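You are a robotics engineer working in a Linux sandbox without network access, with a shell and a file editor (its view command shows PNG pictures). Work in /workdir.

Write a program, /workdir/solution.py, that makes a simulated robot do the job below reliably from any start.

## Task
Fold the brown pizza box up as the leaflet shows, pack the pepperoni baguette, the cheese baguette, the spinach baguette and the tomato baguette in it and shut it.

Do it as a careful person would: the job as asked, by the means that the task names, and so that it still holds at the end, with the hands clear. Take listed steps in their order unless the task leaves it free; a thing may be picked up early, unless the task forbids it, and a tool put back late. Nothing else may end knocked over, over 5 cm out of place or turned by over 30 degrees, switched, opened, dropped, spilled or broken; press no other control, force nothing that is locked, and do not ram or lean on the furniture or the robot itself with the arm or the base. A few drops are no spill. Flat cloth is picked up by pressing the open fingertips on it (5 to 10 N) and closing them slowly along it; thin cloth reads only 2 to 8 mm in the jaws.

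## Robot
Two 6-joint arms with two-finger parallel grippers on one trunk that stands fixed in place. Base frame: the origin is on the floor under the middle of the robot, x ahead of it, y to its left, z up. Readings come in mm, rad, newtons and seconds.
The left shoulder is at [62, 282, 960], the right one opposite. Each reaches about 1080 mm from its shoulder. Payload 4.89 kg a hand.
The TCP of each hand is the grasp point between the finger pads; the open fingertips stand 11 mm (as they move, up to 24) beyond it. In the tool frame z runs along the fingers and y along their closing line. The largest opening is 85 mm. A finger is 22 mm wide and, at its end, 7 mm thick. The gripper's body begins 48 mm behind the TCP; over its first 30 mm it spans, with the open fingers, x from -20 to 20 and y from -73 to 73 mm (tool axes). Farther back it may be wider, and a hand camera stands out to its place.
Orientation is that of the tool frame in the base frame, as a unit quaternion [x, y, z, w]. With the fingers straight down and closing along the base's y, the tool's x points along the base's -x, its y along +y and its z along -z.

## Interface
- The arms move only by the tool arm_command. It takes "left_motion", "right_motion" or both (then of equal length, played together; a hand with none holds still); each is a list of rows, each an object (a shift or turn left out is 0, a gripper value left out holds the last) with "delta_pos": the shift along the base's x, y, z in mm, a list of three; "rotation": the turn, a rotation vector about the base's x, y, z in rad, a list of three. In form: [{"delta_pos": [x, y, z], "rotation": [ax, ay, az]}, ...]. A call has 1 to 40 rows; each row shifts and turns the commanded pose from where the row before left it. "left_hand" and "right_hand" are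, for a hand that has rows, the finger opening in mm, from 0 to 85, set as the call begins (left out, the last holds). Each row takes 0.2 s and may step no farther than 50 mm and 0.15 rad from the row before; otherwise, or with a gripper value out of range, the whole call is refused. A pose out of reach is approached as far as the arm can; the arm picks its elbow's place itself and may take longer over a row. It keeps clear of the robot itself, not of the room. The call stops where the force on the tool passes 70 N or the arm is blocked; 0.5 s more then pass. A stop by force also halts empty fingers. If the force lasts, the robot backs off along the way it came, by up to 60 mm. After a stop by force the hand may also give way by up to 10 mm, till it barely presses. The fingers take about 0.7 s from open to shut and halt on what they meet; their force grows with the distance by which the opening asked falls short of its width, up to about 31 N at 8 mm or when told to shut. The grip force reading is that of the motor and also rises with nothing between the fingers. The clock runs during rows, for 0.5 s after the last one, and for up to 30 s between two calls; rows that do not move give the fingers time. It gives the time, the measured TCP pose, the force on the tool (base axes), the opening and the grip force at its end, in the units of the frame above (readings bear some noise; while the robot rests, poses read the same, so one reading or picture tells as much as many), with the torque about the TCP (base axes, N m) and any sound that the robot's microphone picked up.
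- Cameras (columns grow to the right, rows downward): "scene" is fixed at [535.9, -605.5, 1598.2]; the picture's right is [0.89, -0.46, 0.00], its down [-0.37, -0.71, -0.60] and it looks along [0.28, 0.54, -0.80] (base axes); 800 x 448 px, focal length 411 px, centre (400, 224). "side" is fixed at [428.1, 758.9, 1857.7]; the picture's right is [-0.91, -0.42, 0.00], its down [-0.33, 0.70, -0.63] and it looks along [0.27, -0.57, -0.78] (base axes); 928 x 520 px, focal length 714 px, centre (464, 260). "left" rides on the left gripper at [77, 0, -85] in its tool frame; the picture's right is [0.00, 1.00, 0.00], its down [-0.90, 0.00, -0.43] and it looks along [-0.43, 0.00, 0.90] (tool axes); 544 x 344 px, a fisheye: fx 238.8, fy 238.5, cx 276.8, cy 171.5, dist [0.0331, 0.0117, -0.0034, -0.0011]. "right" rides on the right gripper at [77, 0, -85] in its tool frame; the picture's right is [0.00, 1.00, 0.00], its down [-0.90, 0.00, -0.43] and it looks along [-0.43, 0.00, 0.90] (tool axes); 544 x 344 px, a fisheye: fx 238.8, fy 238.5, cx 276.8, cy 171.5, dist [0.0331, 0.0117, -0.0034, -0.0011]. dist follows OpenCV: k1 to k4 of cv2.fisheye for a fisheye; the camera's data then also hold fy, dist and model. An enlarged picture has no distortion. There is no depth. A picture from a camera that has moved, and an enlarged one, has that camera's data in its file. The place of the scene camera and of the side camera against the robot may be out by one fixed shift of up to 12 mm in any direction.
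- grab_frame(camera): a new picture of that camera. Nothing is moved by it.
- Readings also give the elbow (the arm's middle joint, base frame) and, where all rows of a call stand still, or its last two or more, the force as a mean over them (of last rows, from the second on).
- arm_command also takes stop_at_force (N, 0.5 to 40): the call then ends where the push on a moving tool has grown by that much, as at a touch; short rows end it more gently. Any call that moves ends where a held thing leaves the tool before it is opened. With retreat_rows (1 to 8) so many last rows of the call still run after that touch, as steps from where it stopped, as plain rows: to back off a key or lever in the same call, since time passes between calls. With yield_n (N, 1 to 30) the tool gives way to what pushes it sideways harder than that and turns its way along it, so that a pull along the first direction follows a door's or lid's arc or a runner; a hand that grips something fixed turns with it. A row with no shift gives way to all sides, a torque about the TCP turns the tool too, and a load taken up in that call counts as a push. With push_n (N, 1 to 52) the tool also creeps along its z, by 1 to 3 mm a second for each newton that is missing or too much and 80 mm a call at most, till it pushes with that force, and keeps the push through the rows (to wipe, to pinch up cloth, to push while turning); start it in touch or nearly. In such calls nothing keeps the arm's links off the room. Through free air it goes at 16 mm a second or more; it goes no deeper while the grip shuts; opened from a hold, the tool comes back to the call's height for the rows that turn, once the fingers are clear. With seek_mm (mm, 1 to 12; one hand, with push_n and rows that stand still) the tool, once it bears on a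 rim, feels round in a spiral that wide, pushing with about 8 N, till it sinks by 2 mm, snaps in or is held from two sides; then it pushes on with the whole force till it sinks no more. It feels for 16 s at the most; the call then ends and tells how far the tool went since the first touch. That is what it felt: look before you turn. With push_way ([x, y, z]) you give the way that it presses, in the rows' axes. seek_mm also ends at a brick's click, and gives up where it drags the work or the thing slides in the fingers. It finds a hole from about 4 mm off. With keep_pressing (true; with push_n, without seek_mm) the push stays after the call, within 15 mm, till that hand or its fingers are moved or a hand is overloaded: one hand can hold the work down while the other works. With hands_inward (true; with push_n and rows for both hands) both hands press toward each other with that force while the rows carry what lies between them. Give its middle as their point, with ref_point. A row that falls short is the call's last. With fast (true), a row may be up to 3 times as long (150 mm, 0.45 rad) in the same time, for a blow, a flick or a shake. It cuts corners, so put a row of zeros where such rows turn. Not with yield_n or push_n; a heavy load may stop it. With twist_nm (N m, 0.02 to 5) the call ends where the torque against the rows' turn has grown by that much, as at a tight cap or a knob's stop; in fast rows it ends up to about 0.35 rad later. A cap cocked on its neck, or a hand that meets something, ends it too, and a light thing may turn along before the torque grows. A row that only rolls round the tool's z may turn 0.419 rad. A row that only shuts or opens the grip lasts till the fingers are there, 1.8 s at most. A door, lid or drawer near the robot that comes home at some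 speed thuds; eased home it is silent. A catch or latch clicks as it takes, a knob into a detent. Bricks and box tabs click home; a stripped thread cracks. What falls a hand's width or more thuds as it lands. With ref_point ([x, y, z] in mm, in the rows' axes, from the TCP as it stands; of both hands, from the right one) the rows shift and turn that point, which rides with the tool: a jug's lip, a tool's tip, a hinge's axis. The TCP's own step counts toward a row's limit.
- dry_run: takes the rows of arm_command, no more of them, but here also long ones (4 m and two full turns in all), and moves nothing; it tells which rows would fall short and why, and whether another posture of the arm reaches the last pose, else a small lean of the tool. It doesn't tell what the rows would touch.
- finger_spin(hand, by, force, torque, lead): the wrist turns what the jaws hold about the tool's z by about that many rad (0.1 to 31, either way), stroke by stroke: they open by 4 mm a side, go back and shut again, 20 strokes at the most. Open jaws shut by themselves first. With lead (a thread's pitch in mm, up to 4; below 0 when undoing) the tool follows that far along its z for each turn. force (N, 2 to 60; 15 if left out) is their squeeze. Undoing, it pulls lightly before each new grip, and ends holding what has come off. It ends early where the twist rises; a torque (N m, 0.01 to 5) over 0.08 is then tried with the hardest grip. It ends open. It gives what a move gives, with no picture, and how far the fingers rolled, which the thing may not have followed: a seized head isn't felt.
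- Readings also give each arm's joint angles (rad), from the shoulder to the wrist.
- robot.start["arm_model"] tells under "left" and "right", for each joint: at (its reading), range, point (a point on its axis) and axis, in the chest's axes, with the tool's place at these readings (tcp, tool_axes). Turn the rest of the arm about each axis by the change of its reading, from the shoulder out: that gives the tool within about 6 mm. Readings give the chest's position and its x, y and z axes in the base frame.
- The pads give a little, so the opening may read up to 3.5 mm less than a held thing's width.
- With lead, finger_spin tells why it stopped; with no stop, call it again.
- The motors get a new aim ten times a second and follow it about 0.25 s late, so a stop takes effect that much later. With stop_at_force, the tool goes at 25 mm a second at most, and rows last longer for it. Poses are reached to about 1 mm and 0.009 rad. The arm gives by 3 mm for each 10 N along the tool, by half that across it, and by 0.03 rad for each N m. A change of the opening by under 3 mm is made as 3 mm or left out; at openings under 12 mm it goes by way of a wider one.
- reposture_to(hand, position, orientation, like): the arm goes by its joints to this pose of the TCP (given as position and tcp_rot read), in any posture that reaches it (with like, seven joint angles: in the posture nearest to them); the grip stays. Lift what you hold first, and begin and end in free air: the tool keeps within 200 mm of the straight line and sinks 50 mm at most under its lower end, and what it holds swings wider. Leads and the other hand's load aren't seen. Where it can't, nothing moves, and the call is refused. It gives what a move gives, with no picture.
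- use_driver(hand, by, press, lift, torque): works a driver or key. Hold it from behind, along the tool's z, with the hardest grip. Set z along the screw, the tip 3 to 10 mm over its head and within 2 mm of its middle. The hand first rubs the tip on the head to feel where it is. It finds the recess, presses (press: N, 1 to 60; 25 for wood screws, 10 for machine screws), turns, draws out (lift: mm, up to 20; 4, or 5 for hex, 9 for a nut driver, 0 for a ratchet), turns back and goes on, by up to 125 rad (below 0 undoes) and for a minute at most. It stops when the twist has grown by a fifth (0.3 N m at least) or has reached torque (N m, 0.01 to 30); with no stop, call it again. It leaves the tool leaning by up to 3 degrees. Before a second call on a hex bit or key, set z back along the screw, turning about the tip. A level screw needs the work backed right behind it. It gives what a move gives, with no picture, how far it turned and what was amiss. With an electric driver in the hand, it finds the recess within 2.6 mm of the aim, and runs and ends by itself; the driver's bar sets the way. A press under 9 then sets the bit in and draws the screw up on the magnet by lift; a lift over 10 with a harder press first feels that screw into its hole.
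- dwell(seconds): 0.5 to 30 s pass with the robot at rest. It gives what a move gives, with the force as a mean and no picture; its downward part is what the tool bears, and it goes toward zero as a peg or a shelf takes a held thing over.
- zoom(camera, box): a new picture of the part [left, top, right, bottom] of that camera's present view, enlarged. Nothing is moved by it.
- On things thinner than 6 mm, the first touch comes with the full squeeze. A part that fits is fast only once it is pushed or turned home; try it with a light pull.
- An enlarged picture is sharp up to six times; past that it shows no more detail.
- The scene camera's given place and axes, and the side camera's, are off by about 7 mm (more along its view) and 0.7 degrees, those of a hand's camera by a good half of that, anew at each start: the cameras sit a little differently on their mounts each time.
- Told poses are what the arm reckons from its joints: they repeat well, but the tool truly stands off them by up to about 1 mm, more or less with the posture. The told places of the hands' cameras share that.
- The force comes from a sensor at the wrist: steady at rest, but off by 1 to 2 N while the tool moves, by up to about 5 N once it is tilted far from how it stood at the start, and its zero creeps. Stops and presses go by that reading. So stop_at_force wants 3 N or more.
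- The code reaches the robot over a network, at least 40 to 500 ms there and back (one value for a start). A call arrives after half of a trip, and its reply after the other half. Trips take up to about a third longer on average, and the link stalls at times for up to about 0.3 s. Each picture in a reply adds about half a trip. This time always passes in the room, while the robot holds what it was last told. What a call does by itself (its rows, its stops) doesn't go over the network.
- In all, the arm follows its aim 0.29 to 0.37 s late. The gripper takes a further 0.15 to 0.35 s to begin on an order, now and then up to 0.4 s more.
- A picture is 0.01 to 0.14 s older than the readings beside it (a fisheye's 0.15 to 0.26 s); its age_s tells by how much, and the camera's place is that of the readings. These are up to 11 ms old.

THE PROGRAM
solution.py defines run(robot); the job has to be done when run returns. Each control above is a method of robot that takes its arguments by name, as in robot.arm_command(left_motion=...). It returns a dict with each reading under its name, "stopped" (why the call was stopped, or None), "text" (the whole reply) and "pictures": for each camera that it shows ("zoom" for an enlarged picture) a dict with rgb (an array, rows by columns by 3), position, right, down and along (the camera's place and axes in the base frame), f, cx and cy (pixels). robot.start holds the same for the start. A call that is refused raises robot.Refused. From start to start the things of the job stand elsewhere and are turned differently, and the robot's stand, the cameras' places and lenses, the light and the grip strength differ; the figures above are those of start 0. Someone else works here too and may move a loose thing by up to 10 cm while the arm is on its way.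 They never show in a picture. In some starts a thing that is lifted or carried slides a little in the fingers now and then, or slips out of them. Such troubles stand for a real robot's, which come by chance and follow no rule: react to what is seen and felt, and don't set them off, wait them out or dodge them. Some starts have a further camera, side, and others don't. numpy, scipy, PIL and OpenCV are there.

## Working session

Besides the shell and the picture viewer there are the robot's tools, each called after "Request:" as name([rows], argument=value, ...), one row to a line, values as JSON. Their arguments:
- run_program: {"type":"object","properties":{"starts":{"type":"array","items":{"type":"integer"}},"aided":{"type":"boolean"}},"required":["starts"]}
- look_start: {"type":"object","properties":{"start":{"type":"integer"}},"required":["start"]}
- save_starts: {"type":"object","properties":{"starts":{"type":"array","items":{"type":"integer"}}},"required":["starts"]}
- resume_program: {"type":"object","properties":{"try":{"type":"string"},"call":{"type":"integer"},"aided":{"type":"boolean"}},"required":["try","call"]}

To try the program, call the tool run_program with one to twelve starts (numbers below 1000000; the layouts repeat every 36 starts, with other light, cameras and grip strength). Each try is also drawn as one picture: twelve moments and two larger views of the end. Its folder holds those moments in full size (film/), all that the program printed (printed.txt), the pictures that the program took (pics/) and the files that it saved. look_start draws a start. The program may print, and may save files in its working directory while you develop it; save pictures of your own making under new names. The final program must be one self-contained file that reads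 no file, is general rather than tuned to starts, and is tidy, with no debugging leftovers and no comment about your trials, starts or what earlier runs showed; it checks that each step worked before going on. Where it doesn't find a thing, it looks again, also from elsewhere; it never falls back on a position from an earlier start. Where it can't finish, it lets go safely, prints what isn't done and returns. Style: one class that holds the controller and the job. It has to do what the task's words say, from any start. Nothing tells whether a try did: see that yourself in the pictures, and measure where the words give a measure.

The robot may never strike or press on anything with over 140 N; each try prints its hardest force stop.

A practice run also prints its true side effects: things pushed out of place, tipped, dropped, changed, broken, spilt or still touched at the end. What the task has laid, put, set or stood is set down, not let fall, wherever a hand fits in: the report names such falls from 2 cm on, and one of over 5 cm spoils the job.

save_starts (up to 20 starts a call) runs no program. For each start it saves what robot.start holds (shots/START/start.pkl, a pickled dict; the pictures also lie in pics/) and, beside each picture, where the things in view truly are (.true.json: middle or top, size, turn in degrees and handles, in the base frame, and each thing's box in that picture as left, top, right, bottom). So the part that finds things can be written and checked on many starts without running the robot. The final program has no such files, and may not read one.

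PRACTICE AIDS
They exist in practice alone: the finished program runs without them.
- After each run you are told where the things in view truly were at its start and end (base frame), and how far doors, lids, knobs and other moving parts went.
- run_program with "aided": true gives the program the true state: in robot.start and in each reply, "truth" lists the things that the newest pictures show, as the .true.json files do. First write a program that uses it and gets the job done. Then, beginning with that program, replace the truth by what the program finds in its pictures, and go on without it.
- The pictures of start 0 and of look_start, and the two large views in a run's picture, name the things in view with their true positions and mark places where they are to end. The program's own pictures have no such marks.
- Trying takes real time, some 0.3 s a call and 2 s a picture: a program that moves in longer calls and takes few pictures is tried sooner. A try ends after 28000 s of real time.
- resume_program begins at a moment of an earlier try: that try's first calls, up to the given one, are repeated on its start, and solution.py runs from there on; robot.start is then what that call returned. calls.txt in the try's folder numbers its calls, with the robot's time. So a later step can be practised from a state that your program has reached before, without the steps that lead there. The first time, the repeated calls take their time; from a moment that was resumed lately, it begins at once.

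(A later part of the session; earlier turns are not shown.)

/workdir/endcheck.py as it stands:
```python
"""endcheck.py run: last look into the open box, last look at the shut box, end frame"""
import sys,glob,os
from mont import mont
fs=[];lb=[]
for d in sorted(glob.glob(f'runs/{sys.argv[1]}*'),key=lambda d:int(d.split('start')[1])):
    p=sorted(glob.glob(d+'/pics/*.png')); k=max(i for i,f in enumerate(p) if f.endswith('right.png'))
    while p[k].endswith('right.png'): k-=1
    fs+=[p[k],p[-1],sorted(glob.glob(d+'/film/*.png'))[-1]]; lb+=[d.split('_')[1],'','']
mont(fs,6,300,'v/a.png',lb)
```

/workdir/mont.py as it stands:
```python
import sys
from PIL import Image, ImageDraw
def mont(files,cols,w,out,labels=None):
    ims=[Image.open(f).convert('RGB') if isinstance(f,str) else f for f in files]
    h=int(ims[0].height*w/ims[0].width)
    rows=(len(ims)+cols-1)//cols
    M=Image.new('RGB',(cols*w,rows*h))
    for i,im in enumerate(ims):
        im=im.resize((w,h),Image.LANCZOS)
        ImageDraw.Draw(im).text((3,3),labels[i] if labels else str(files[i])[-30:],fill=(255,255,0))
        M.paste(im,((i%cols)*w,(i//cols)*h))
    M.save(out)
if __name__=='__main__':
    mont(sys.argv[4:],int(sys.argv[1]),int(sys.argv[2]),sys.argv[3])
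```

View /workdir/v/a.png

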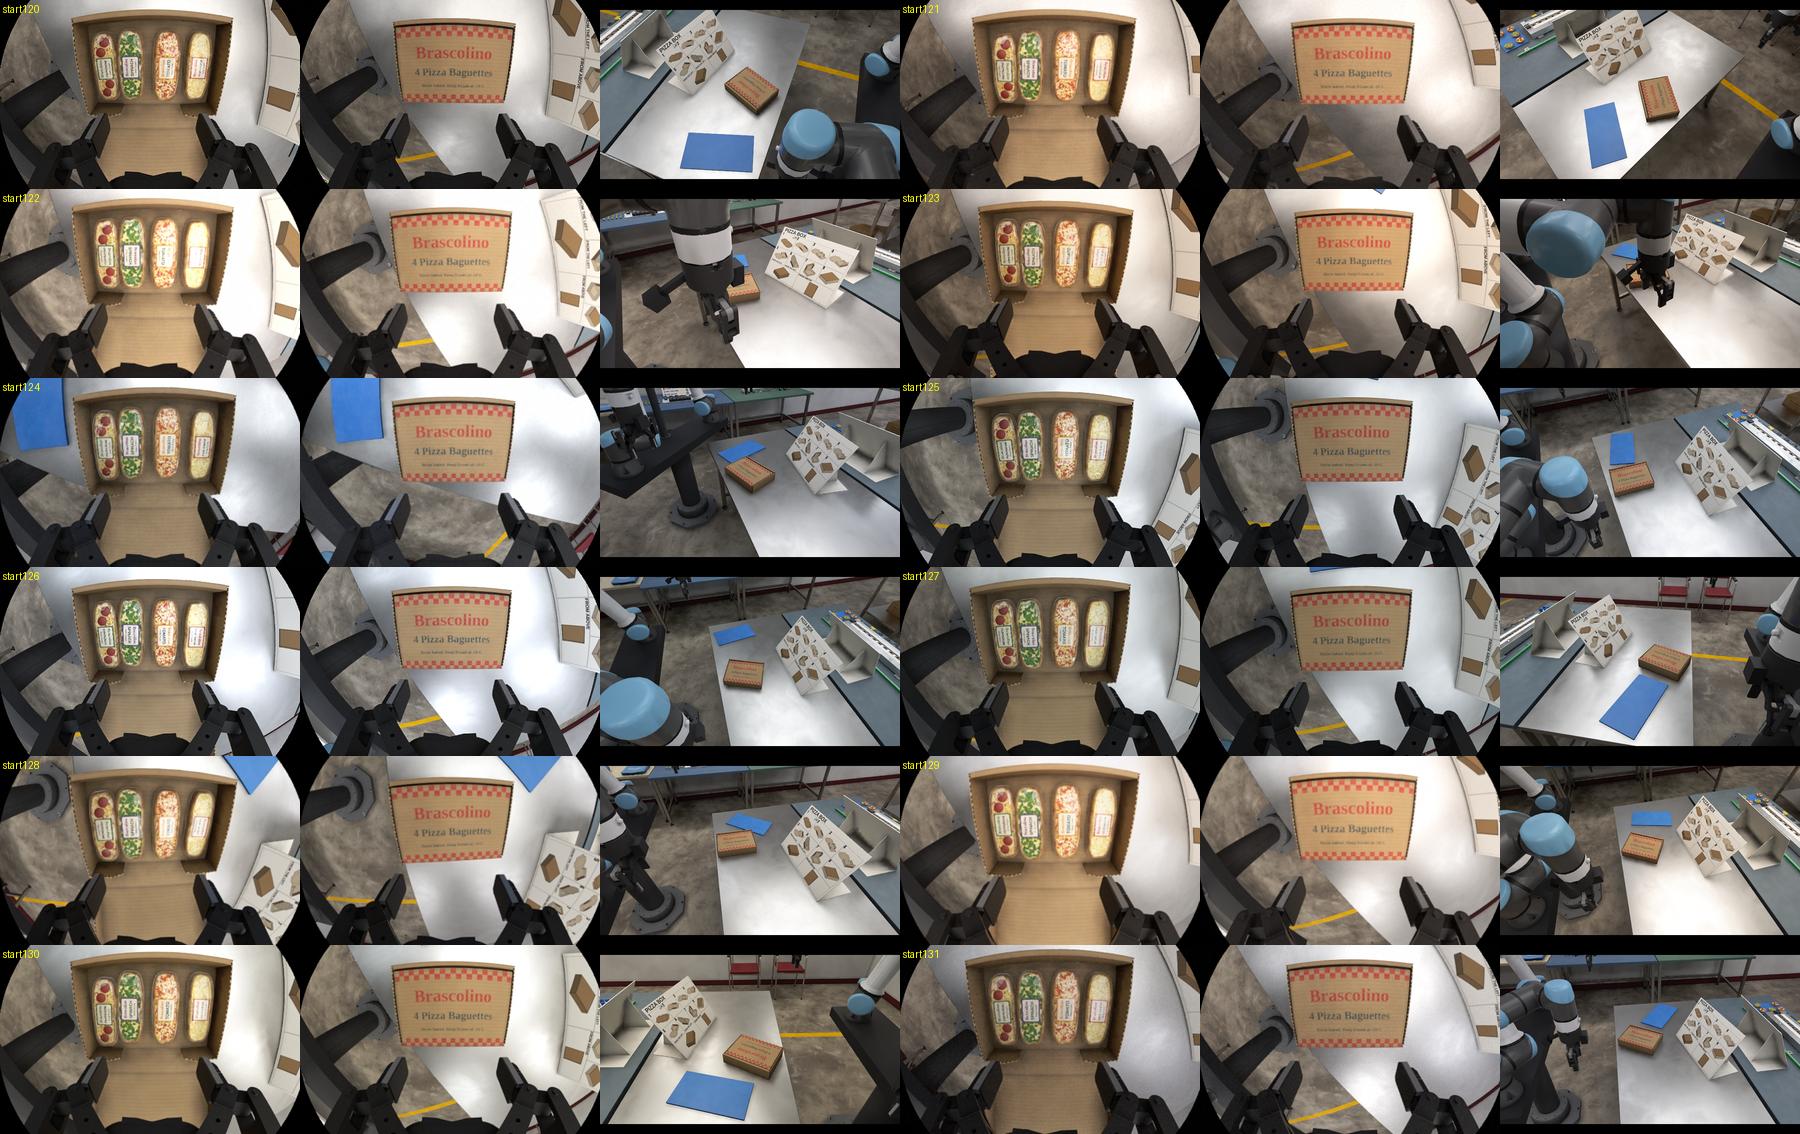

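Request:
run_program(starts=[216,217,218,219,220,221,222,223,224,225,226,227])

```text
start 216: the program ran to its end; ended at 1240 s after 437 calls; force stops 0; side effects: none; picture: runs/097_start216/film.png
truly, at the start (base frame, mm): brown pizza box middle [746.0, -124.0, 741.0], turned -177.0 degrees; pepperoni baguette middle [954.0, 356.0, 757.0], turned 130.0 degrees; brown pizza box inside top [746.0, -125.0, 743.0], turned -177.0 degrees; cheese baguette middle [891.0, 306.0, 757.0], turned 125.0 degrees; spinach baguette middle [829.0, 257.0, 757.0], turned 129.0 degrees; tomato baguette middle [766.0, 207.0, 757.0], turned 127.0 degrees; brown pizza box right side middle [601.0, -131.0, 741.0], turned to 0.0 degrees (shut 90.0, open 0.0); brown pizza box right back ear middle [606.0, -243.0, 741.0], turned to 0.0 degrees (shut 90.0, open 0.0); brown pizza box right front ear middle [595.0, -18.0, 741.0], turned to -0.0 degrees (shut 90.0, open 0.0); brown pizza box back wall middle [752.0, -237.0, 741.0], turned to -0.0 degrees (shut 90.0, open 0.0); brown pizza box front wall middle [741.0, -11.0, 741.0], turned to -0.0 degrees (shut 90.0, open 0.0); brown pizza box right lid wing middle [622.0, -355.0, 741.0], turned to 0.0 degrees (shut 90.0, open 0.0); brown pizza box wall top middle [739.0, 19.0, 741.0], turned to -0.0 degrees (shut 90.0, open 0.0); brown pizza box inner wall middle [738.0, 49.0, 741.0], turned to -0.0 degrees (shut 90.0, open 0.0); baguette board middle [860.0, 281.0, 744.0], turned 128.0 degrees; brown pizza box lid middle [757.0, -345.0, 741.0], turned to 0.0 degrees (shut 90.0, open 0.0)
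truly, at the end (base frame, mm): brown pizza box middle [727.0, -81.0, 741.0], turned 161.0 degrees; pepperoni baguette middle [646.0, -59.0, 752.0], turned 71.0 degrees; brown pizza box inside top [726.0, -82.0, 743.0], turned 161.0 degrees; cheese baguette middle [806.0, -109.0, 752.0], turned 70.0 degrees; spinach baguette middle [692.0, -71.0, 752.0], turned 70.0 degrees; tomato baguette middle [746.0, -91.0, 752.0], turned 72.0 degrees
truly, parts that move: brown pizza box right side turns from 90 (shut) to 0 (open) degrees: 0 at the start, 0 to 147.7 on the way, 90.1 at the end; brown pizza box right back ear turns from 90 (shut) to 0 (open) degrees: 0 at the start, -31.5 to 149 on the way, 89.5 at the end; brown pizza box right front ear turns from 90 (shut) to 0 (open) degrees: -0 at the start, -31.6 to 136.7 on the way, 89.6 at the end; brown pizza box back wall turns from 90 (shut) to 0 (open) degrees: -0 at the start, -0 to 90.5 on the way, 87.6 at the end; brown pizza box front wall turns from 90 (shut) to 0 (open) degrees: -0 at the start, -0 to 90.5 on the way, 89.5 at the end; brown pizza box right lid wing turns from 90 (shut) to 0 (open) degrees: 0 at the start, 0 to 152.2 on the way, 90.2 at the end; brown pizza box wall top turns from 90 (shut) to 0 (open) degrees: -0 at the start, -0 to 98.5 on the way, 80.6 at the end; brown pizza box inner wall turns from 90 (shut) to 0 (open) degrees: -0 at the start, -1.3 to 109.4 on the way, 98.5 at the end
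The box is folded, packed and shut.

start 217: the program ran to its end; ended at 1123 s after 455 calls; force stops 0; side effects: none; picture: runs/097_start217/film.png
truly, at the start (base frame, mm): brown pizza box middle [699.0, -186.0, 741.0], turned -160.0 degrees; pepperoni baguette middle [976.0, 143.0, 757.0], turned 34.0 degrees; brown pizza box inside top [700.0, -188.0, 743.0], turned -160.0 degrees; cheese baguette middle [933.0, 210.0, 757.0], turned 29.0 degrees; spinach baguette middle [890.0, 278.0, 757.0], turned 33.0 degrees; tomato baguette middle [847.0, 345.0, 757.0], turned 31.0 degrees; brown pizza box right side middle [563.0, -237.0, 741.0], turned to 0.0 degrees (shut 90.0, open 0.0); brown pizza box right front ear middle [524.0, -131.0, 741.0], turned to -0.0 degrees (shut 90.0, open 0.0); brown pizza box front wall middle [660.0, -80.0, 741.0], turned to -0.0 degrees (shut 90.0, open 0.0); brown pizza box wall top middle [650.0, -52.0, 741.0], turned to -0.0 degrees (shut 90.0, open 0.0); brown pizza box inner wall middle [639.0, -25.0, 741.0], turned to -0.0 degrees (shut 90.0, open 0.0); brown pizza box right back ear middle [602.0, -342.0, 741.0], turned to 0.0 degrees (shut 90.0, open 0.0); brown pizza box back wall middle [739.0, -292.0, 741.0], turned to -0.0 degrees (shut 90.0, open 0.0); brown pizza box left side middle [836.0, -135.0, 741.0], turned to 0.0 degrees (shut 90.0, open 0.0); brown pizza box left front ear middle [797.0, -30.0, 741.0], turned to -0.0 degrees (shut 90.0, open 0.0); baguette board middle [912.0, 244.0, 744.0], turned 32.0 degrees
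truly, at the end (base frame, mm): brown pizza box middle [681.0, -137.0, 741.0], turned 158.0 degrees; pepperoni baguette middle [602.0, -107.0, 752.0], turned -114.0 degrees; brown pizza box inside top [680.0, -138.0, 743.0], turned 158.0 degrees; cheese baguette middle [757.0, -171.0, 752.0], turned 69.0 degrees; spinach baguette middle [645.0, -123.0, 752.0], turned 66.0 degrees; tomato baguette middle [700.0, -149.0, 752.0], turned 68.0 degrees
truly, parts that move: brown pizza box right side turns from 90 (shut) to 0 (open) degrees: 0 at the start, 0 to 146.8 on the way, 89.9 at the end; brown pizza box right front ear turns from 90 (shut) to 0 (open) degrees: -0 at the start, -27.9 to 135.7 on the way, 89.6 at the end; brown pizza box front wall turns from 90 (shut) to 0 (open) degrees: -0 at the start, -0 to 90.5 on the way, 89.5 at the end; brown pizza box wall top turns from 90 (shut) to 0 (open) degrees: -0 at the start, -0 to 98.5 on the way, 80.8 at the end; brown pizza box inner wall turns from 90 (shut) to 0 (open) degrees: -0 at the start, -1.1 to 109.9 on the way, 98.4 at the end; brown pizza box right back ear turns from 90 (shut) to 0 (open) degrees: 0 at the start, -27.9 to 150.3 on the way, 89.5 at the end; brown pizza box back wall turns from 90 (shut) to 0 (open) degrees: -0 at the start, -0.1 to 90.5 on the way, 87.7 at the end; brown pizza box left side turns from 90 (shut) to 0 (open) degrees: 0 at the start, 0 to 145.1 on the way, 88.7 at the end
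The box is folded, packed and shut.

start 218: the program ran to its end; ended at 1101 s after 447 calls; force stops 0; side effects: none; picture: runs/097_start218/film.png
truly, at the start (base frame, mm): brown pizza box middle [769.0, -273.0, 741.0], turned -144.0 degrees; pepperoni baguette middle [850.0, 180.0, 757.0], turned 118.0 degrees; brown pizza box inside top [770.0, -275.0, 743.0], turned -144.0 degrees; cheese baguette middle [779.0, 145.0, 757.0], turned 113.0 degrees; spinach baguette middle [707.0, 109.0, 757.0], turned 117.0 degrees; tomato baguette middle [635.0, 74.0, 757.0], turned 115.0 degrees; baguette board middle [743.0, 127.0, 744.0], turned 116.0 degrees; brown pizza box right side middle [652.0, -359.0, 741.0], turned to 0.0 degrees (shut 90.0, open 0.0); brown pizza box right back ear middle [718.0, -450.0, 741.0], turned to 0.0 degrees (shut 90.0, open 0.0); brown pizza box right front ear middle [585.0, -268.0, 741.0], turned to -0.0 degrees (shut 90.0, open 0.0); brown pizza box back wall middle [836.0, -365.0, 741.0], turned to -0.0 degrees (shut 90.0, open 0.0); brown pizza box right lid wing middle [793.0, -534.0, 741.0], turned to 0.0 degrees (shut 90.0, open 0.0); brown pizza box front wall middle [702.0, -182.0, 741.0], turned to -0.0 degrees (shut 90.0, open 0.0); brown pizza box wall top middle [684.0, -158.0, 741.0], turned to -0.0 degrees (shut 90.0, open 0.0); brown pizza box lid middle [900.0, -452.0, 741.0], turned to 0.0 degrees (shut 90.0, open 0.0); brown pizza box inner wall middle [667.0, -134.0, 741.0], turned to -0.0 degrees (shut 90.0, open 0.0)
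truly, at the end (base frame, mm): brown pizza box middle [642.0, -188.0, 741.0], turned 152.0 degrees; pepperoni baguette middle [564.0, -156.0, 752.0], turned 63.0 degrees; brown pizza box inside top [642.0, -190.0, 743.0], turned 152.0 degrees; cheese baguette middle [718.0, -234.0, 752.0], turned 59.0 degrees; spinach baguette middle [611.0, -174.0, 752.0], turned 61.0 degrees; tomato baguette middle [665.0, -203.0, 752.0], turned 61.0 degrees; brown pizza box back wall middle [601.0, -266.0, 768.0], turned to 87.6 degrees (shut 90.0, open 0.0)
truly, parts that move: brown pizza box right side turns from 90 (shut) to 0 (open) degrees: 0 at the start, 0 to 148.7 on the way, 90.4 at the end; brown pizza box right back ear turns from 90 (shut) to 0 (open) degrees: 0 at the start, -35.8 to 150.7 on the way, 89.5 at the end; brown pizza box right front ear turns from 90 (shut) to 0 (open) degrees: -0 at the start, -35.8 to 136.3 on the way, 89.6 at the end; brown pizza box back wall turns from 90 (shut) to 0 (open) degrees: -0 at the start, -0 to 90.5 on the way, 87.6 at the end; brown pizza box right lid wing turns from 90 (shut) to 0 (open) degrees: 0 at the start, -0.2 to 151.5 on the way, 89.5 at the end; brown pizza box front wall turns from 90 (shut) to 0 (open) degrees: -0 at the start, -0 to 90.6 on the way, 89.5 at the end; brown pizza box wall top turns from 90 (shut) to 0 (open) degrees: -0 at the start, -0 to 98.5 on the way, 81 at the end; brown pizza box lid turns from 90 (shut) to 0 (open) degrees: 0 at the start, 0 to 92.8 on the way, 92.8 at the end
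The box is folded, packed and shut.

start 219: the program ran to its end; ended at 1120 s after 446 calls; force stops 0; side effects: none; picture: runs/097_start219/film.png
truly, at the start (base frame, mm): brown pizza box middle [751.0, -99.0, 741.0], turned 168.0 degrees; pepperoni baguette middle [805.0, 408.0, 757.0], turned -172.0 degrees; brown pizza box inside top [751.0, -101.0, 743.0], turned 168.0 degrees; cheese baguette middle [813.0, 329.0, 757.0], turned -177.0 degrees; spinach baguette middle [821.0, 249.0, 757.0], turned -173.0 degrees; tomato baguette middle [829.0, 169.0, 757.0], turned -175.0 degrees; brown pizza box right back ear middle [585.0, -178.0, 741.0], turned to 0.0 degrees (shut 90.0, open 0.0); brown pizza box right side middle [609.0, -68.0, 741.0], turned to 0.0 degrees (shut 90.0, open 0.0); brown pizza box right lid wing middle [572.0, -290.0, 741.0], turned to 0.0 degrees (shut 90.0, open 0.0); brown pizza box right front ear middle [633.0, 41.0, 741.0], turned to -0.0 degrees (shut 90.0, open 0.0); brown pizza box back wall middle [727.0, -210.0, 741.0], turned to -0.0 degrees (shut 90.0, open 0.0); brown pizza box lid middle [704.0, -316.0, 741.0], turned to 0.0 degrees (shut 90.0, open 0.0); brown pizza box front wall middle [776.0, 11.0, 741.0], turned to -0.0 degrees (shut 90.0, open 0.0); baguette board middle [817.0, 289.0, 744.0], turned -174.0 degrees; brown pizza box wall top middle [782.0, 40.0, 741.0], turned to -0.0 degrees (shut 90.0, open 0.0); brown pizza box inner wall middle [788.0, 69.0, 741.0], turned to -0.0 degrees (shut 90.0, open 0.0)
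truly, at the end (base frame, mm): brown pizza box middle [704.0, -102.0, 741.0], turned 160.0 degrees; pepperoni baguette middle [628.0, -79.0, 752.0], turned -112.0 degrees; cheese baguette middle [779.0, -136.0, 752.0], turned -110.0 degrees; spinach baguette middle [673.0, -91.0, 752.0], turned -114.0 degrees; tomato baguette middle [727.0, -114.0, 752.0], turned -110.0 degrees
truly, parts that move: brown pizza box right back ear turns from 90 (shut) to 0 (open) degrees: 0 at the start, -27.5 to 148.9 on the way, 89.5 at the end; brown pizza box right side turns from 90 (shut) to 0 (open) degrees: 0 at the start, 0 to 146.1 on the way, 90 at the end; brown pizza box right lid wing turns from 90 (shut) to 0 (open) degrees: 0 at the start, 0 to 151 on the way, 89.7 at the end; brown pizza box right front ear turns from 90 (shut) to 0 (open) degrees: -0 at the start, -27.6 to 134.2 on the way, 89.6 at the end; brown pizza box back wall turns from 90 (shut) to 0 (open) degrees: -0 at the start, -0 to 90.5 on the way, 87.6 at the end; brown pizza box lid turns from 90 (shut) to 0 (open) degrees: 0 at the start, 0 to 92.8 on the way, 92.8 at the end; brown pizza box front wall turns from 90 (shut) to 0 (open) degrees: -0 at the start, -0 to 94 on the way, 89.5 at the end; brown pizza box wall top turns from 90 (shut) to 0 (open) degrees: -0 at the start, -0 to 98.5 on the way, 80.4 at the end
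The box is folded, packed and shut.

start 220: the program ran to its end; ended at 1130 s after 450 calls; force stops 0; side effects: none; picture: runs/097_start220/film.png
truly, at the start (base frame, mm): brown pizza box middle [775.0, -270.0, 741.0], turned 165.0 degrees; pepperoni baguette middle [994.0, 202.0, 757.0], turned 110.0 degrees; brown pizza box inside top [774.0, -272.0, 743.0], turned 165.0 degrees; cheese baguette middle [918.0, 177.0, 757.0], turned 105.0 degrees; spinach baguette middle [842.0, 152.0, 757.0], turned 109.0 degrees; tomato baguette middle [766.0, 127.0, 757.0], turned 107.0 degrees; brown pizza box back wall middle [745.0, -379.0, 741.0], turned to -0.0 degrees (shut 90.0, open 0.0); brown pizza box right back ear middle [604.0, -340.0, 741.0], turned to 0.0 degrees (shut 90.0, open 0.0); brown pizza box right side middle [634.0, -232.0, 741.0], turned to 0.0 degrees (shut 90.0, open 0.0); brown pizza box lid middle [716.0, -484.0, 741.0], turned to 0.0 degrees (shut 90.0, open 0.0); brown pizza box right lid wing middle [585.0, -451.0, 741.0], turned to 0.0 degrees (shut 90.0, open 0.0); brown pizza box left back ear middle [885.0, -417.0, 741.0], turned to 0.0 degrees (shut 90.0, open 0.0); brown pizza box front wall middle [805.0, -161.0, 741.0], turned to -0.0 degrees (shut 90.0, open 0.0); brown pizza box right front ear middle [664.0, -123.0, 741.0], turned to -0.0 degrees (shut 90.0, open 0.0); brown pizza box left side middle [915.0, -309.0, 741.0], turned to 0.0 degrees (shut 90.0, open 0.0); brown pizza box left lid wing middle [845.0, -523.0, 741.0], turned to 0.0 degrees (shut 90.0, open 0.0)
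truly, at the end (base frame, mm): brown pizza box middle [685.0, -128.0, 741.0], turned 151.0 degrees; pepperoni baguette middle [606.0, -90.0, 752.0], turned 60.0 degrees; brown pizza box inside top [684.0, -129.0, 743.0], turned 151.0 degrees; cheese baguette middle [756.0, -171.0, 752.0], turned 62.0 degrees; spinach baguette middle [648.0, -109.0, 752.0], turned 61.0 degrees; tomato baguette middle [702.0, -141.0, 752.0], turned 61.0 degrees
truly, parts that move: brown pizza box back wall turns from 90 (shut) to 0 (open) degrees: -0 at the start, -0.1 to 90.5 on the way, 87.6 at the end; brown pizza box right back ear turns from 90 (shut) to 0 (open) degrees: 0 at the start, -27.1 to 148.6 on the way, 89.5 at the end; brown pizza box right side turns from 90 (shut) to 0 (open) degrees: 0 at the start, 0 to 146 on the way, 89.9 at the end; brown pizza box lid turns from 90 (shut) to 0 (open) degrees: 0 at the start, 0 to 93 on the way, 93 at the end; brown pizza box right lid wing turns from 90 (shut) to 0 (open) degrees: 0 at the start, 0 to 152 on the way, 90.4 at the end; brown pizza box left back ear turns from 90 (shut) to 0 (open) degrees: 0 at the start, -26 to 145 on the way, 89.5 at the end; brown pizza box front wall turns from 90 (shut) to 0 (open) degrees: -0 at the start, -0 to 90.5 on the way, 89.5 at the end; brown pizza box right front ear turns from 90 (shut) to 0 (open) degrees: -0 at the start, -27.1 to 135.1 on the way, 89.6 at the end
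The box is folded, packed and shut.

start 221: the program ran to its end; ended at 1066 s after 431 calls; force stops 0; side effects: none; picture: runs/097_start221/film.png
truly, at the start (base frame, mm): brown pizza box middle [811.0, -95.0, 741.0], turned -170.0 degrees; pepperoni baguette middle [969.0, 177.0, 757.0], turned 63.0 degrees; brown pizza box inside top [811.0, -96.0, 743.0], turned -170.0 degrees; cheese baguette middle [898.0, 215.0, 757.0], turned 58.0 degrees; spinach baguette middle [828.0, 253.0, 757.0], turned 62.0 degrees; tomato baguette middle [758.0, 292.0, 757.0], turned 60.0 degrees; brown pizza box right back ear middle [687.0, -231.0, 741.0], turned to 0.0 degrees (shut 90.0, open 0.0); brown pizza box right lid wing middle [716.0, -339.0, 741.0], turned to 0.0 degrees (shut 90.0, open 0.0); brown pizza box right side middle [668.0, -120.0, 741.0], turned to 0.0 degrees (shut 90.0, open 0.0); brown pizza box back wall middle [830.0, -206.0, 741.0], turned to -0.0 degrees (shut 90.0, open 0.0); brown pizza box lid middle [849.0, -313.0, 741.0], turned to 0.0 degrees (shut 90.0, open 0.0); brown pizza box right front ear middle [648.0, -9.0, 741.0], turned to -0.0 degrees (shut 90.0, open 0.0); brown pizza box lid flap middle [867.0, -415.0, 741.0], turned to 0.0 degrees (shut 90.0, open 0.0); brown pizza box front wall middle [792.0, 17.0, 741.0], turned to -0.0 degrees (shut 90.0, open 0.0); brown pizza box wall top middle [787.0, 46.0, 741.0], turned to -0.0 degrees (shut 90.0, open 0.0); brown pizza box left back ear middle [974.0, -181.0, 741.0], turned to 0.0 degrees (shut 90.0, open 0.0)
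truly, at the end (base frame, mm): brown pizza box middle [741.0, -68.0, 741.0], turned 156.0 degrees; pepperoni baguette middle [665.0, -35.0, 752.0], turned -115.0 degrees; brown pizza box inside top [741.0, -69.0, 743.0], turned 156.0 degrees; cheese baguette middle [820.0, -105.0, 752.0], turned 65.0 degrees; spinach baguette middle [707.0, -55.0, 752.0], turned 66.0 degrees; tomato baguette middle [763.0, -81.0, 752.0], turned 66.0 degrees
truly, parts that move: brown pizza box right back ear turns from 90 (shut) to 0 (open) degrees: 0 at the start, -26.5 to 150.5 on the way, 89.5 at the end; brown pizza box right lid wing turns from 90 (shut) to 0 (open) degrees: 0 at the start, 0 to 151.3 on the way, 89.5 at the end; brown pizza box right side turns from 90 (shut) to 0 (open) degrees: 0 at the start, 0 to 145.8 on the way, 89.8 at the end; brown pizza box back wall turns from 90 (shut) to 0 (open) degrees: -0 at the start, -0.1 to 90.5 on the way, 87.6 at the end; brown pizza box lid turns from 90 (shut) to 0 (open) degrees: 0 at the start, -0.1 to 93 on the way, 93 at the end; brown pizza box right front ear turns from 90 (shut) to 0 (open) degrees: -0 at the start, -26.6 to 134.6 on the way, 89.6 at the end; brown pizza box lid flap turns from 90 (shut) to 0 (open) degrees: 0 at the start, -10.8 to 103.4 on the way, 86.7 at the end; brown pizza box front wall turns from 90 (shut) to 0 (open) degrees: -0 at the start, -0 to 94.8 on the way, 89.5 at the end
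The box is folded, packed and shut.

start 222: the program ran to its end; ended at 1242 s after 434 calls; force stops 0; side effects: none; picture: runs/097_start222/film.png
truly, at the start (base frame, mm): brown pizza box middle [792.0, -128.0, 741.0], turned -173.0 degrees; pepperoni baguette middle [918.0, 368.0, 757.0], turned 135.0 degrees; brown pizza box inside top [793.0, -130.0, 743.0], turned -173.0 degrees; cheese baguette middle [860.0, 313.0, 757.0], turned 130.0 degrees; spinach baguette middle [801.0, 259.0, 757.0], turned 134.0 degrees; tomato baguette middle [743.0, 204.0, 757.0], turned 132.0 degrees; brown pizza box right side middle [648.0, -145.0, 741.0], turned to 0.0 degrees (shut 90.0, open 0.0); brown pizza box right front ear middle [635.0, -34.0, 741.0], turned to -0.0 degrees (shut 90.0, open 0.0); brown pizza box right back ear middle [661.0, -257.0, 741.0], turned to 0.0 degrees (shut 90.0, open 0.0); baguette board middle [830.0, 286.0, 744.0], turned 133.0 degrees; brown pizza box right lid wing middle [685.0, -367.0, 741.0], turned to 0.0 degrees (shut 90.0, open 0.0); brown pizza box front wall middle [779.0, -16.0, 741.0], turned to -0.0 degrees (shut 90.0, open 0.0); brown pizza box wall top middle [775.0, 14.0, 741.0], turned to -0.0 degrees (shut 90.0, open 0.0); brown pizza box back wall middle [806.0, -241.0, 741.0], turned to -0.0 degrees (shut 90.0, open 0.0); brown pizza box inner wall middle [772.0, 43.0, 741.0], turned to -0.0 degrees (shut 90.0, open 0.0)
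truly, at the end (base frame, mm): brown pizza box middle [722.0, -104.0, 741.0], turned 173.0 degrees; pepperoni baguette middle [635.0, -99.0, 752.0], turned 82.0 degrees; brown pizza box inside top [722.0, -106.0, 743.0], turned 173.0 degrees; cheese baguette middle [803.0, -116.0, 752.0], turned 84.0 degrees; spinach baguette middle [681.0, -103.0, 752.0], turned 83.0 degrees; tomato baguette middle [743.0, -109.0, 752.0], turned 83.0 degrees
truly, parts that move: brown pizza box right side turns from 90 (shut) to 0 (open) degrees: 0 at the start, 0 to 144.7 on the way, 90.4 at the end; brown pizza box right front ear turns from 90 (shut) to 0 (open) degrees: -0 at the start, -23.7 to 134.1 on the way, 89.6 at the end; brown pizza box right back ear turns from 90 (shut) to 0 (open) degrees: 0 at the start, -23.7 to 149.2 on the way, 89.5 at the end; brown pizza box right lid wing turns from 90 (shut) to 0 (open) degrees: 0 at the start, 0 to 152.8 on the way, 90 at the end; brown pizza box front wall turns from 90 (shut) to 0 (open) degrees: -0 at the start, -0 to 90.6 on the way, 89.5 at the end; brown pizza box wall top turns from 90 (shut) to 0 (open) degrees: -0 at the start, -0 to 98.7 on the way, 80.8 at the end; brown pizza box back wall turns from 90 (shut) to 0 (open) degrees: -0 at the start, -0.1 to 90.5 on the way, 87.6 at the end; brown pizza box inner wall turns from 90 (shut) to 0 (open) degrees: -0 at the start, -1.6 to 109 on the way, 98.4 at the end
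The box is folded, packed and shut.

start 223: the program ran to its end; ended at 1173 s after 518 calls; force stops 0; side effects: none; picture: runs/097_start223/film.png
truly, at the start (base frame, mm): brown pizza box middle [809.0, -248.0, 741.0], turned -152.0 degrees; pepperoni baguette middle [672.0, 199.0, 757.0], turned 137.0 degrees; brown pizza box inside top [810.0, -250.0, 743.0], turned -152.0 degrees; cheese baguette middle [615.0, 142.0, 757.0], turned 132.0 degrees; spinach baguette middle [559.0, 86.0, 757.0], turned 136.0 degrees; tomato baguette middle [502.0, 29.0, 757.0], turned 134.0 degrees; brown pizza box right side middle [680.0, -316.0, 741.0], turned to 0.0 degrees (shut 90.0, open 0.0); baguette board middle [587.0, 114.0, 744.0], turned 135.0 degrees; brown pizza box right front ear middle [628.0, -216.0, 741.0], turned to -0.0 degrees (shut 90.0, open 0.0); brown pizza box right back ear middle [732.0, -415.0, 741.0], turned to 0.0 degrees (shut 90.0, open 0.0); brown pizza box front wall middle [757.0, -148.0, 741.0], turned to -0.0 degrees (shut 90.0, open 0.0); brown pizza box back wall middle [862.0, -349.0, 741.0], turned to -0.0 degrees (shut 90.0, open 0.0); brown pizza box wall top middle [743.0, -121.0, 741.0], turned to -0.0 degrees (shut 90.0, open 0.0); brown pizza box inner wall middle [729.0, -95.0, 741.0], turned to -0.0 degrees (shut 90.0, open 0.0); brown pizza box right lid wing middle [793.0, -510.0, 741.0], turned to 0.0 degrees (shut 90.0, open 0.0); brown pizza box lid middle [912.0, -444.0, 741.0], turned to 0.0 degrees (shut 90.0, open 0.0)
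truly, at the end (base frame, mm): brown pizza box middle [658.0, -182.0, 741.0], turned 173.0 degrees; pepperoni baguette middle [576.0, -175.0, 752.0], turned 82.0 degrees; brown pizza box inside top [658.0, -184.0, 743.0], turned 173.0 degrees; cheese baguette middle [743.0, -195.0, 752.0], turned 82.0 degrees; spinach baguette middle [622.0, -178.0, 752.0], turned 81.0 degrees; tomato baguette middle [682.0, -188.0, 752.0], turned 81.0 degrees; brown pizza box right back ear middle [558.0, -254.0, 768.0], turned to 89.5 degrees (shut 90.0, open 0.0)
truly, parts that move: brown pizza box right side turns from 90 (shut) to 0 (open) degrees: 0 at the start, 0 to 146.7 on the way, 89.4 at the end; brown pizza box right front ear turns from 90 (shut) to 0 (open) degrees: -0 at the start, -27.9 to 133.9 on the way, 89.6 at the end; brown pizza box right back ear turns from 90 (shut) to 0 (open) degrees: 0 at the start, -27.9 to 150.2 on the way, 89.5 at the end; brown pizza box front wall turns from 90 (shut) to 0 (open) degrees: -0 at the start, -0 to 90.6 on the way, 89.5 at the end; brown pizza box back wall turns from 90 (shut) to 0 (open) degrees: -0 at the start, -0.2 to 90.5 on the way, 87.6 at the end; brown pizza box wall top turns from 90 (shut) to 0 (open) degrees: -0 at the start, -0 to 98.3 on the way, 81.5 at the end; brown pizza box inner wall turns from 90 (shut) to 0 (open) degrees: -0 at the start, -1.1 to 107.2 on the way, 97.6 at the end; brown pizza box right lid wing turns from 90 (shut) to 0 (open) degrees: 0 at the start, 0 to 151.5 on the way, 90 at the end
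The box is folded, packed and shut.

start 224: the program ran to its end; ended at 1078 s after 424 calls; force stops 0; side effects: none; picture: runs/097_start224/film.png
truly, at the start (base frame, mm): brown pizza box middle [742.0, -119.0, 741.0], turned 177.0 degrees; pepperoni baguette middle [926.0, 369.0, 757.0], turned 130.0 degrees; brown pizza box inside top [742.0, -120.0, 743.0], turned 177.0 degrees; cheese baguette middle [863.0, 319.0, 757.0], turned 125.0 degrees; spinach baguette middle [800.0, 269.0, 757.0], turned 129.0 degrees; tomato baguette middle [737.0, 220.0, 757.0], turned 127.0 degrees; brown pizza box right side middle [597.0, -112.0, 741.0], turned to 0.0 degrees (shut 90.0, open 0.0); brown pizza box right back ear middle [592.0, -224.0, 741.0], turned to 0.0 degrees (shut 90.0, open 0.0); brown pizza box right front ear middle [603.0, 1.0, 741.0], turned to -0.0 degrees (shut 90.0, open 0.0); brown pizza box back wall middle [737.0, -232.0, 741.0], turned to -0.0 degrees (shut 90.0, open 0.0); brown pizza box right lid wing middle [597.0, -337.0, 741.0], turned to 0.0 degrees (shut 90.0, open 0.0); brown pizza box front wall middle [748.0, -6.0, 741.0], turned to -0.0 degrees (shut 90.0, open 0.0); brown pizza box wall top middle [749.0, 24.0, 741.0], turned to -0.0 degrees (shut 90.0, open 0.0); brown pizza box inner wall middle [751.0, 54.0, 741.0], turned to -0.0 degrees (shut 90.0, open 0.0); baguette board middle [831.0, 294.0, 744.0], turned 128.0 degrees; brown pizza box lid middle [732.0, -340.0, 741.0], turned to 0.0 degrees (shut 90.0, open 0.0)
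truly, at the end (base frame, mm): brown pizza box middle [696.0, -121.0, 741.0], turned 156.0 degrees; pepperoni baguette middle [616.0, -87.0, 752.0], turned 66.0 degrees; brown pizza box inside top [695.0, -122.0, 743.0], turned 156.0 degrees; cheese baguette middle [771.0, -159.0, 752.0], turned 67.0 degrees; spinach baguette middle [657.0, -107.0, 752.0], turned 66.0 degrees; tomato baguette middle [715.0, -132.0, 752.0], turned 67.0 degrees
truly, parts that move: brown pizza box right side turns from 90 (shut) to 0 (open) degrees: 0 at the start, 0 to 145.5 on the way, 89.9 at the end; brown pizza box right back ear turns from 90 (shut) to 0 (open) degrees: 0 at the start, -25.9 to 149.5 on the way, 89.5 at the end; brown pizza box right front ear turns from 90 (shut) to 0 (open) degrees: -0 at the start, -25.9 to 135.3 on the way, 89.6 at the end; brown pizza box back wall turns from 90 (shut) to 0 (open) degrees: -0 at the start, -0 to 90.5 on the way, 87.7 at the end; brown pizza box right lid wing turns from 90 (shut) to 0 (open) degrees: 0 at the start, 0 to 153.7 on the way, 91.3 at the end; brown pizza box front wall turns from 90 (shut) to 0 (open) degrees: -0 at the start, -0 to 90.5 on the way, 89.5 at the end; brown pizza box wall top turns from 90 (shut) to 0 (open) degrees: -0 at the start, -0 to 98.5 on the way, 81.7 at the end; brown pizza box inner wall turns from 90 (shut) to 0 (open) degrees: -0 at the start, -1.1 to 104.6 on the way, 97.4 at the end
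The box is folded, packed and shut.

start 225: the program ran to its end; ended at 1074 s after 451 calls; force stops 0; side effects: none; picture: runs/097_start225/film.png
truly, at the start (base frame, mm): brown pizza box middle [767.0, -220.0, 741.0], turned -146.0 degrees; pepperoni baguette middle [699.0, 182.0, 757.0], turned 128.0 degrees; brown pizza box inside top [768.0, -221.0, 743.0], turned -146.0 degrees; cheese baguette middle [634.0, 134.0, 757.0], turned 123.0 degrees; spinach baguette middle [570.0, 87.0, 757.0], turned 127.0 degrees; tomato baguette middle [505.0, 39.0, 757.0], turned 125.0 degrees; brown pizza box right side middle [647.0, -302.0, 741.0], turned to 0.0 degrees (shut 90.0, open 0.0); brown pizza box right back ear middle [710.0, -395.0, 741.0], turned to 0.0 degrees (shut 90.0, open 0.0); brown pizza box right front ear middle [584.0, -209.0, 741.0], turned to -0.0 degrees (shut 90.0, open 0.0); brown pizza box right lid wing middle [782.0, -482.0, 741.0], turned to 0.0 degrees (shut 90.0, open 0.0); brown pizza box back wall middle [831.0, -314.0, 741.0], turned to -0.0 degrees (shut 90.0, open 0.0); baguette board middle [602.0, 110.0, 744.0], turned 126.0 degrees; brown pizza box front wall middle [704.0, -126.0, 741.0], turned to -0.0 degrees (shut 90.0, open 0.0); brown pizza box wall top middle [687.0, -102.0, 741.0], turned to -0.0 degrees (shut 90.0, open 0.0); brown pizza box lid middle [892.0, -403.0, 741.0], turned to 0.0 degrees (shut 90.0, open 0.0); brown pizza box inner wall middle [670.0, -77.0, 741.0], turned to -0.0 degrees (shut 90.0, open 0.0)
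truly, at the end (base frame, mm): brown pizza box middle [643.0, -178.0, 741.0], turned 149.0 degrees; pepperoni baguette middle [574.0, -138.0, 752.0], turned 58.0 degrees; brown pizza box inside top [642.0, -180.0, 743.0], turned 149.0 degrees; cheese baguette middle [718.0, -227.0, 752.0], turned 58.0 degrees; spinach baguette middle [614.0, -162.0, 752.0], turned 59.0 degrees; tomato baguette middle [666.0, -194.0, 752.0], turned 58.0 degrees; brown pizza box back wall middle [598.0, -254.0, 768.0], turned to 87.7 degrees (shut 90.0, open 0.0)
truly, parts that move: brown pizza box right side turns from 90 (shut) to 0 (open) degrees: 0 at the start, 0 to 145.4 on the way, 89.9 at the end; brown pizza box right back ear turns from 90 (shut) to 0 (open) degrees: 0 at the start, -25.4 to 149.1 on the way, 89.5 at the end; brown pizza box right front ear turns from 90 (shut) to 0 (open) degrees: -0 at the start, -25.4 to 135 on the way, 89.6 at the end; brown pizza box right lid wing turns from 90 (shut) to 0 (open) degrees: 0 at the start, 0 to 150.3 on the way, 89 at the end; brown pizza box back wall turns from 90 (shut) to 0 (open) degrees: -0 at the start, -0 to 90.5 on the way, 87.7 at the end; brown pizza box front wall turns from 90 (shut) to 0 (open) degrees: -0 at the start, -0 to 90.5 on the way, 89.5 at the end; brown pizza box wall top turns from 90 (shut) to 0 (open) degrees: -0 at the start, -0 to 98.4 on the way, 81.7 at the end; brown pizza box lid turns from 90 (shut) to 0 (open) degrees: 0 at the start, 0 to 93.2 on the way, 93.2 at the end
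The box is folded, packed and shut.

start 226: the program ran to its end; ended at 1074 s after 426 calls; force stops 0; side effects: none; picture: runs/097_start226/film.png
truly, at the start (base frame, mm): brown pizza box middle [786.0, -150.0, 741.0], turned -172.0 degrees; pepperoni baguette middle [747.0, 209.0, 757.0], turned -49.0 degrees; brown pizza box inside top [787.0, -152.0, 743.0], turned -172.0 degrees; cheese baguette middle [809.0, 260.0, 757.0], turned -54.0 degrees; spinach baguette middle [871.0, 310.0, 757.0], turned -50.0 degrees; tomato baguette middle [933.0, 361.0, 757.0], turned -52.0 degrees; brown pizza box right front ear middle [626.0, -59.0, 741.0], turned to -0.0 degrees (shut 90.0, open 0.0); brown pizza box right side middle [642.0, -171.0, 741.0], turned to 0.0 degrees (shut 90.0, open 0.0); baguette board middle [840.0, 285.0, 744.0], turned -51.0 degrees; brown pizza box right back ear middle [658.0, -282.0, 741.0], turned to 0.0 degrees (shut 90.0, open 0.0); brown pizza box front wall middle [770.0, -38.0, 741.0], turned to -0.0 degrees (shut 90.0, open 0.0); brown pizza box wall top middle [766.0, -8.0, 741.0], turned to -0.0 degrees (shut 90.0, open 0.0); brown pizza box inner wall middle [762.0, 21.0, 741.0], turned to -0.0 degrees (shut 90.0, open 0.0); brown pizza box back wall middle [802.0, -262.0, 741.0], turned to -0.0 degrees (shut 90.0, open 0.0); brown pizza box right lid wing middle [684.0, -392.0, 741.0], turned to 0.0 degrees (shut 90.0, open 0.0)
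truly, at the end (base frame, mm): brown pizza box middle [689.0, -128.0, 741.0], turned 153.0 degrees; pepperoni baguette middle [608.0, -94.0, 752.0], turned -117.0 degrees; brown pizza box inside top [689.0, -130.0, 743.0], turned 153.0 degrees; cheese baguette middle [761.0, -170.0, 752.0], turned -117.0 degrees; spinach baguette middle [652.0, -112.0, 752.0], turned -118.0 degrees; tomato baguette middle [707.0, -141.0, 752.0], turned -118.0 degrees
truly, parts that move: brown pizza box right front ear turns from 90 (shut) to 0 (open) degrees: -0 at the start, -27 to 134.9 on the way, 89.6 at the end; brown pizza box right side turns from 90 (shut) to 0 (open) degrees: 0 at the start, 0 to 145.9 on the way, 90.3 at the end; brown pizza box right back ear turns from 90 (shut) to 0 (open) degrees: 0 at the start, -26.9 to 147.7 on the way, 89.5 at the end; brown pizza box front wall turns from 90 (shut) to 0 (open) degrees: -0 at the start, -0 to 90.6 on the way, 89.5 at the end; brown pizza box wall top turns from 90 (shut) to 0 (open) degrees: -0 at the start, -0 to 98.7 on the way, 81.8 at the end; brown pizza box inner wall turns from 90 (shut) to 0 (open) degrees: -0 at the start, -1.1 to 105.7 on the way, 97.3 at the end; brown pizza box back wall turns from 90 (shut) to 0 (open) degrees: -0 at the start, -0.1 to 90.5 on the way, 87.6 at the end; brown pizza box right lid wing turns from 90 (shut) to 0 (open) degrees: 0 at the start, 0 to 152.8 on the way, 89.6 at the end
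The box is folded, packed and shut.

start 227: the program ran to its end; ended at 1213 s after 491 calls; force stops 0; side effects: none; picture: runs/097_start227/film.png
truly, at the start (base frame, mm): brown pizza box middle [784.0, -180.0, 741.0], turned 166.0 degrees; pepperoni baguette middle [686.0, 139.0, 757.0], turned -79.0 degrees; brown pizza box inside top [784.0, -182.0, 743.0], turned 166.0 degrees; cheese baguette middle [765.0, 152.0, 757.0], turned -84.0 degrees; spinach baguette middle [844.0, 165.0, 757.0], turned -80.0 degrees; tomato baguette middle [923.0, 177.0, 757.0], turned -82.0 degrees; brown pizza box right back ear middle [616.0, -253.0, 741.0], turned to 0.0 degrees (shut 90.0, open 0.0); brown pizza box right side middle [643.0, -144.0, 741.0], turned to 0.0 degrees (shut 90.0, open 0.0); brown pizza box right lid wing middle [598.0, -365.0, 741.0], turned to 0.0 degrees (shut 90.0, open 0.0); baguette board middle [805.0, 158.0, 744.0], turned -81.0 degrees; brown pizza box right front ear middle [671.0, -35.0, 741.0], turned to -0.0 degrees (shut 90.0, open 0.0); brown pizza box back wall middle [757.0, -290.0, 741.0], turned to -0.0 degrees (shut 90.0, open 0.0); brown pizza box lid middle [730.0, -395.0, 741.0], turned to 0.0 degrees (shut 90.0, open 0.0); brown pizza box lid flap middle [705.0, -495.0, 741.0], turned to 0.0 degrees (shut 90.0, open 0.0); brown pizza box front wall middle [812.0, -70.0, 741.0], turned to -0.0 degrees (shut 90.0, open 0.0)
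truly, at the end (base frame, mm): brown pizza box middle [737.0, -84.0, 741.0], turned 166.0 degrees; pepperoni baguette middle [654.0, -77.0, 752.0], turned -102.0 degrees; brown pizza box inside top [737.0, -86.0, 743.0], turned 166.0 degrees; cheese baguette middle [812.0, -105.0, 752.0], turned -102.0 degrees; spinach baguette middle [702.0, -77.0, 752.0], turned -103.0 degrees; tomato baguette middle [756.0, -93.0, 752.0], turned -103.0 degrees
truly, parts that move: brown pizza box right back ear turns from 90 (shut) to 0 (open) degrees: 0 at the start, -27.8 to 150.5 on the way, 89.5 at the end; brown pizza box right side turns from 90 (shut) to 0 (open) degrees: 0 at the start, 0 to 146.2 on the way, 90.2 at the end; brown pizza box right lid wing turns from 90 (shut) to 0 (open) degrees: 0 at the start, 0 to 149 on the way, 88.4 at the end; brown pizza box right front ear turns from 90 (shut) to 0 (open) degrees: -0 at the start, -27.9 to 136.5 on the way, 89.6 at the end; brown pizza box back wall turns from 90 (shut) to 0 (open) degrees: -0 at the start, -0 to 90.5 on the way, 87.6 at the end; brown pizza box lid turns from 90 (shut) to 0 (open) degrees: 0 at the start, 0 to 93.1 on the way, 93.1 at the end; brown pizza box lid flap turns from 90 (shut) to 0 (open) degrees: 0 at the start, -9.2 to 104.2 on the way, 86.7 at the end; brown pizza box front wall turns from 90 (shut) to 0 (open) degrees: -0 at the start, -0 to 90.5 on the way, 89.5 at the end
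The box is folded, packed and shut.
```

```bash
cd /workdir && cmp solution.py baseline2.py && echo same && python endcheck.py 097 && ls
```

```text
same
an.sh
baseline1.py
baseline2.py
build.py
c1.py
dev.py
e1.py
e10.py
e11.py
e12.py
e13.py
e13b.py
e14.py
e15.py
e16.py
e17.py
e18.py
e2.py
e3.py
e4.py
e5.py
e6.py
e7.py
e8.py
e9.py
ed.py
endcheck.py
geo.py
hd9.py
lg.sh
lib0.py
lint.py
maps.py
mont.py
off.py
p1.py
pics
rect.py
runs
rv.py
s1.py
sh.sh
shots
solution.py
src
start0
summ.py
t1.py
t10.py
t11.py
t12.py
t13.py
t14.py
t15.py
t16.py
t17.py
t18.py
t19.py
t2.py
t20.py
t21.py
t22.py
t23.py
t24.py
t25.py
t3.py
t4.py
t5.py
t6.py
t7.py
t8.py
t9.py
v
wrap.py
```

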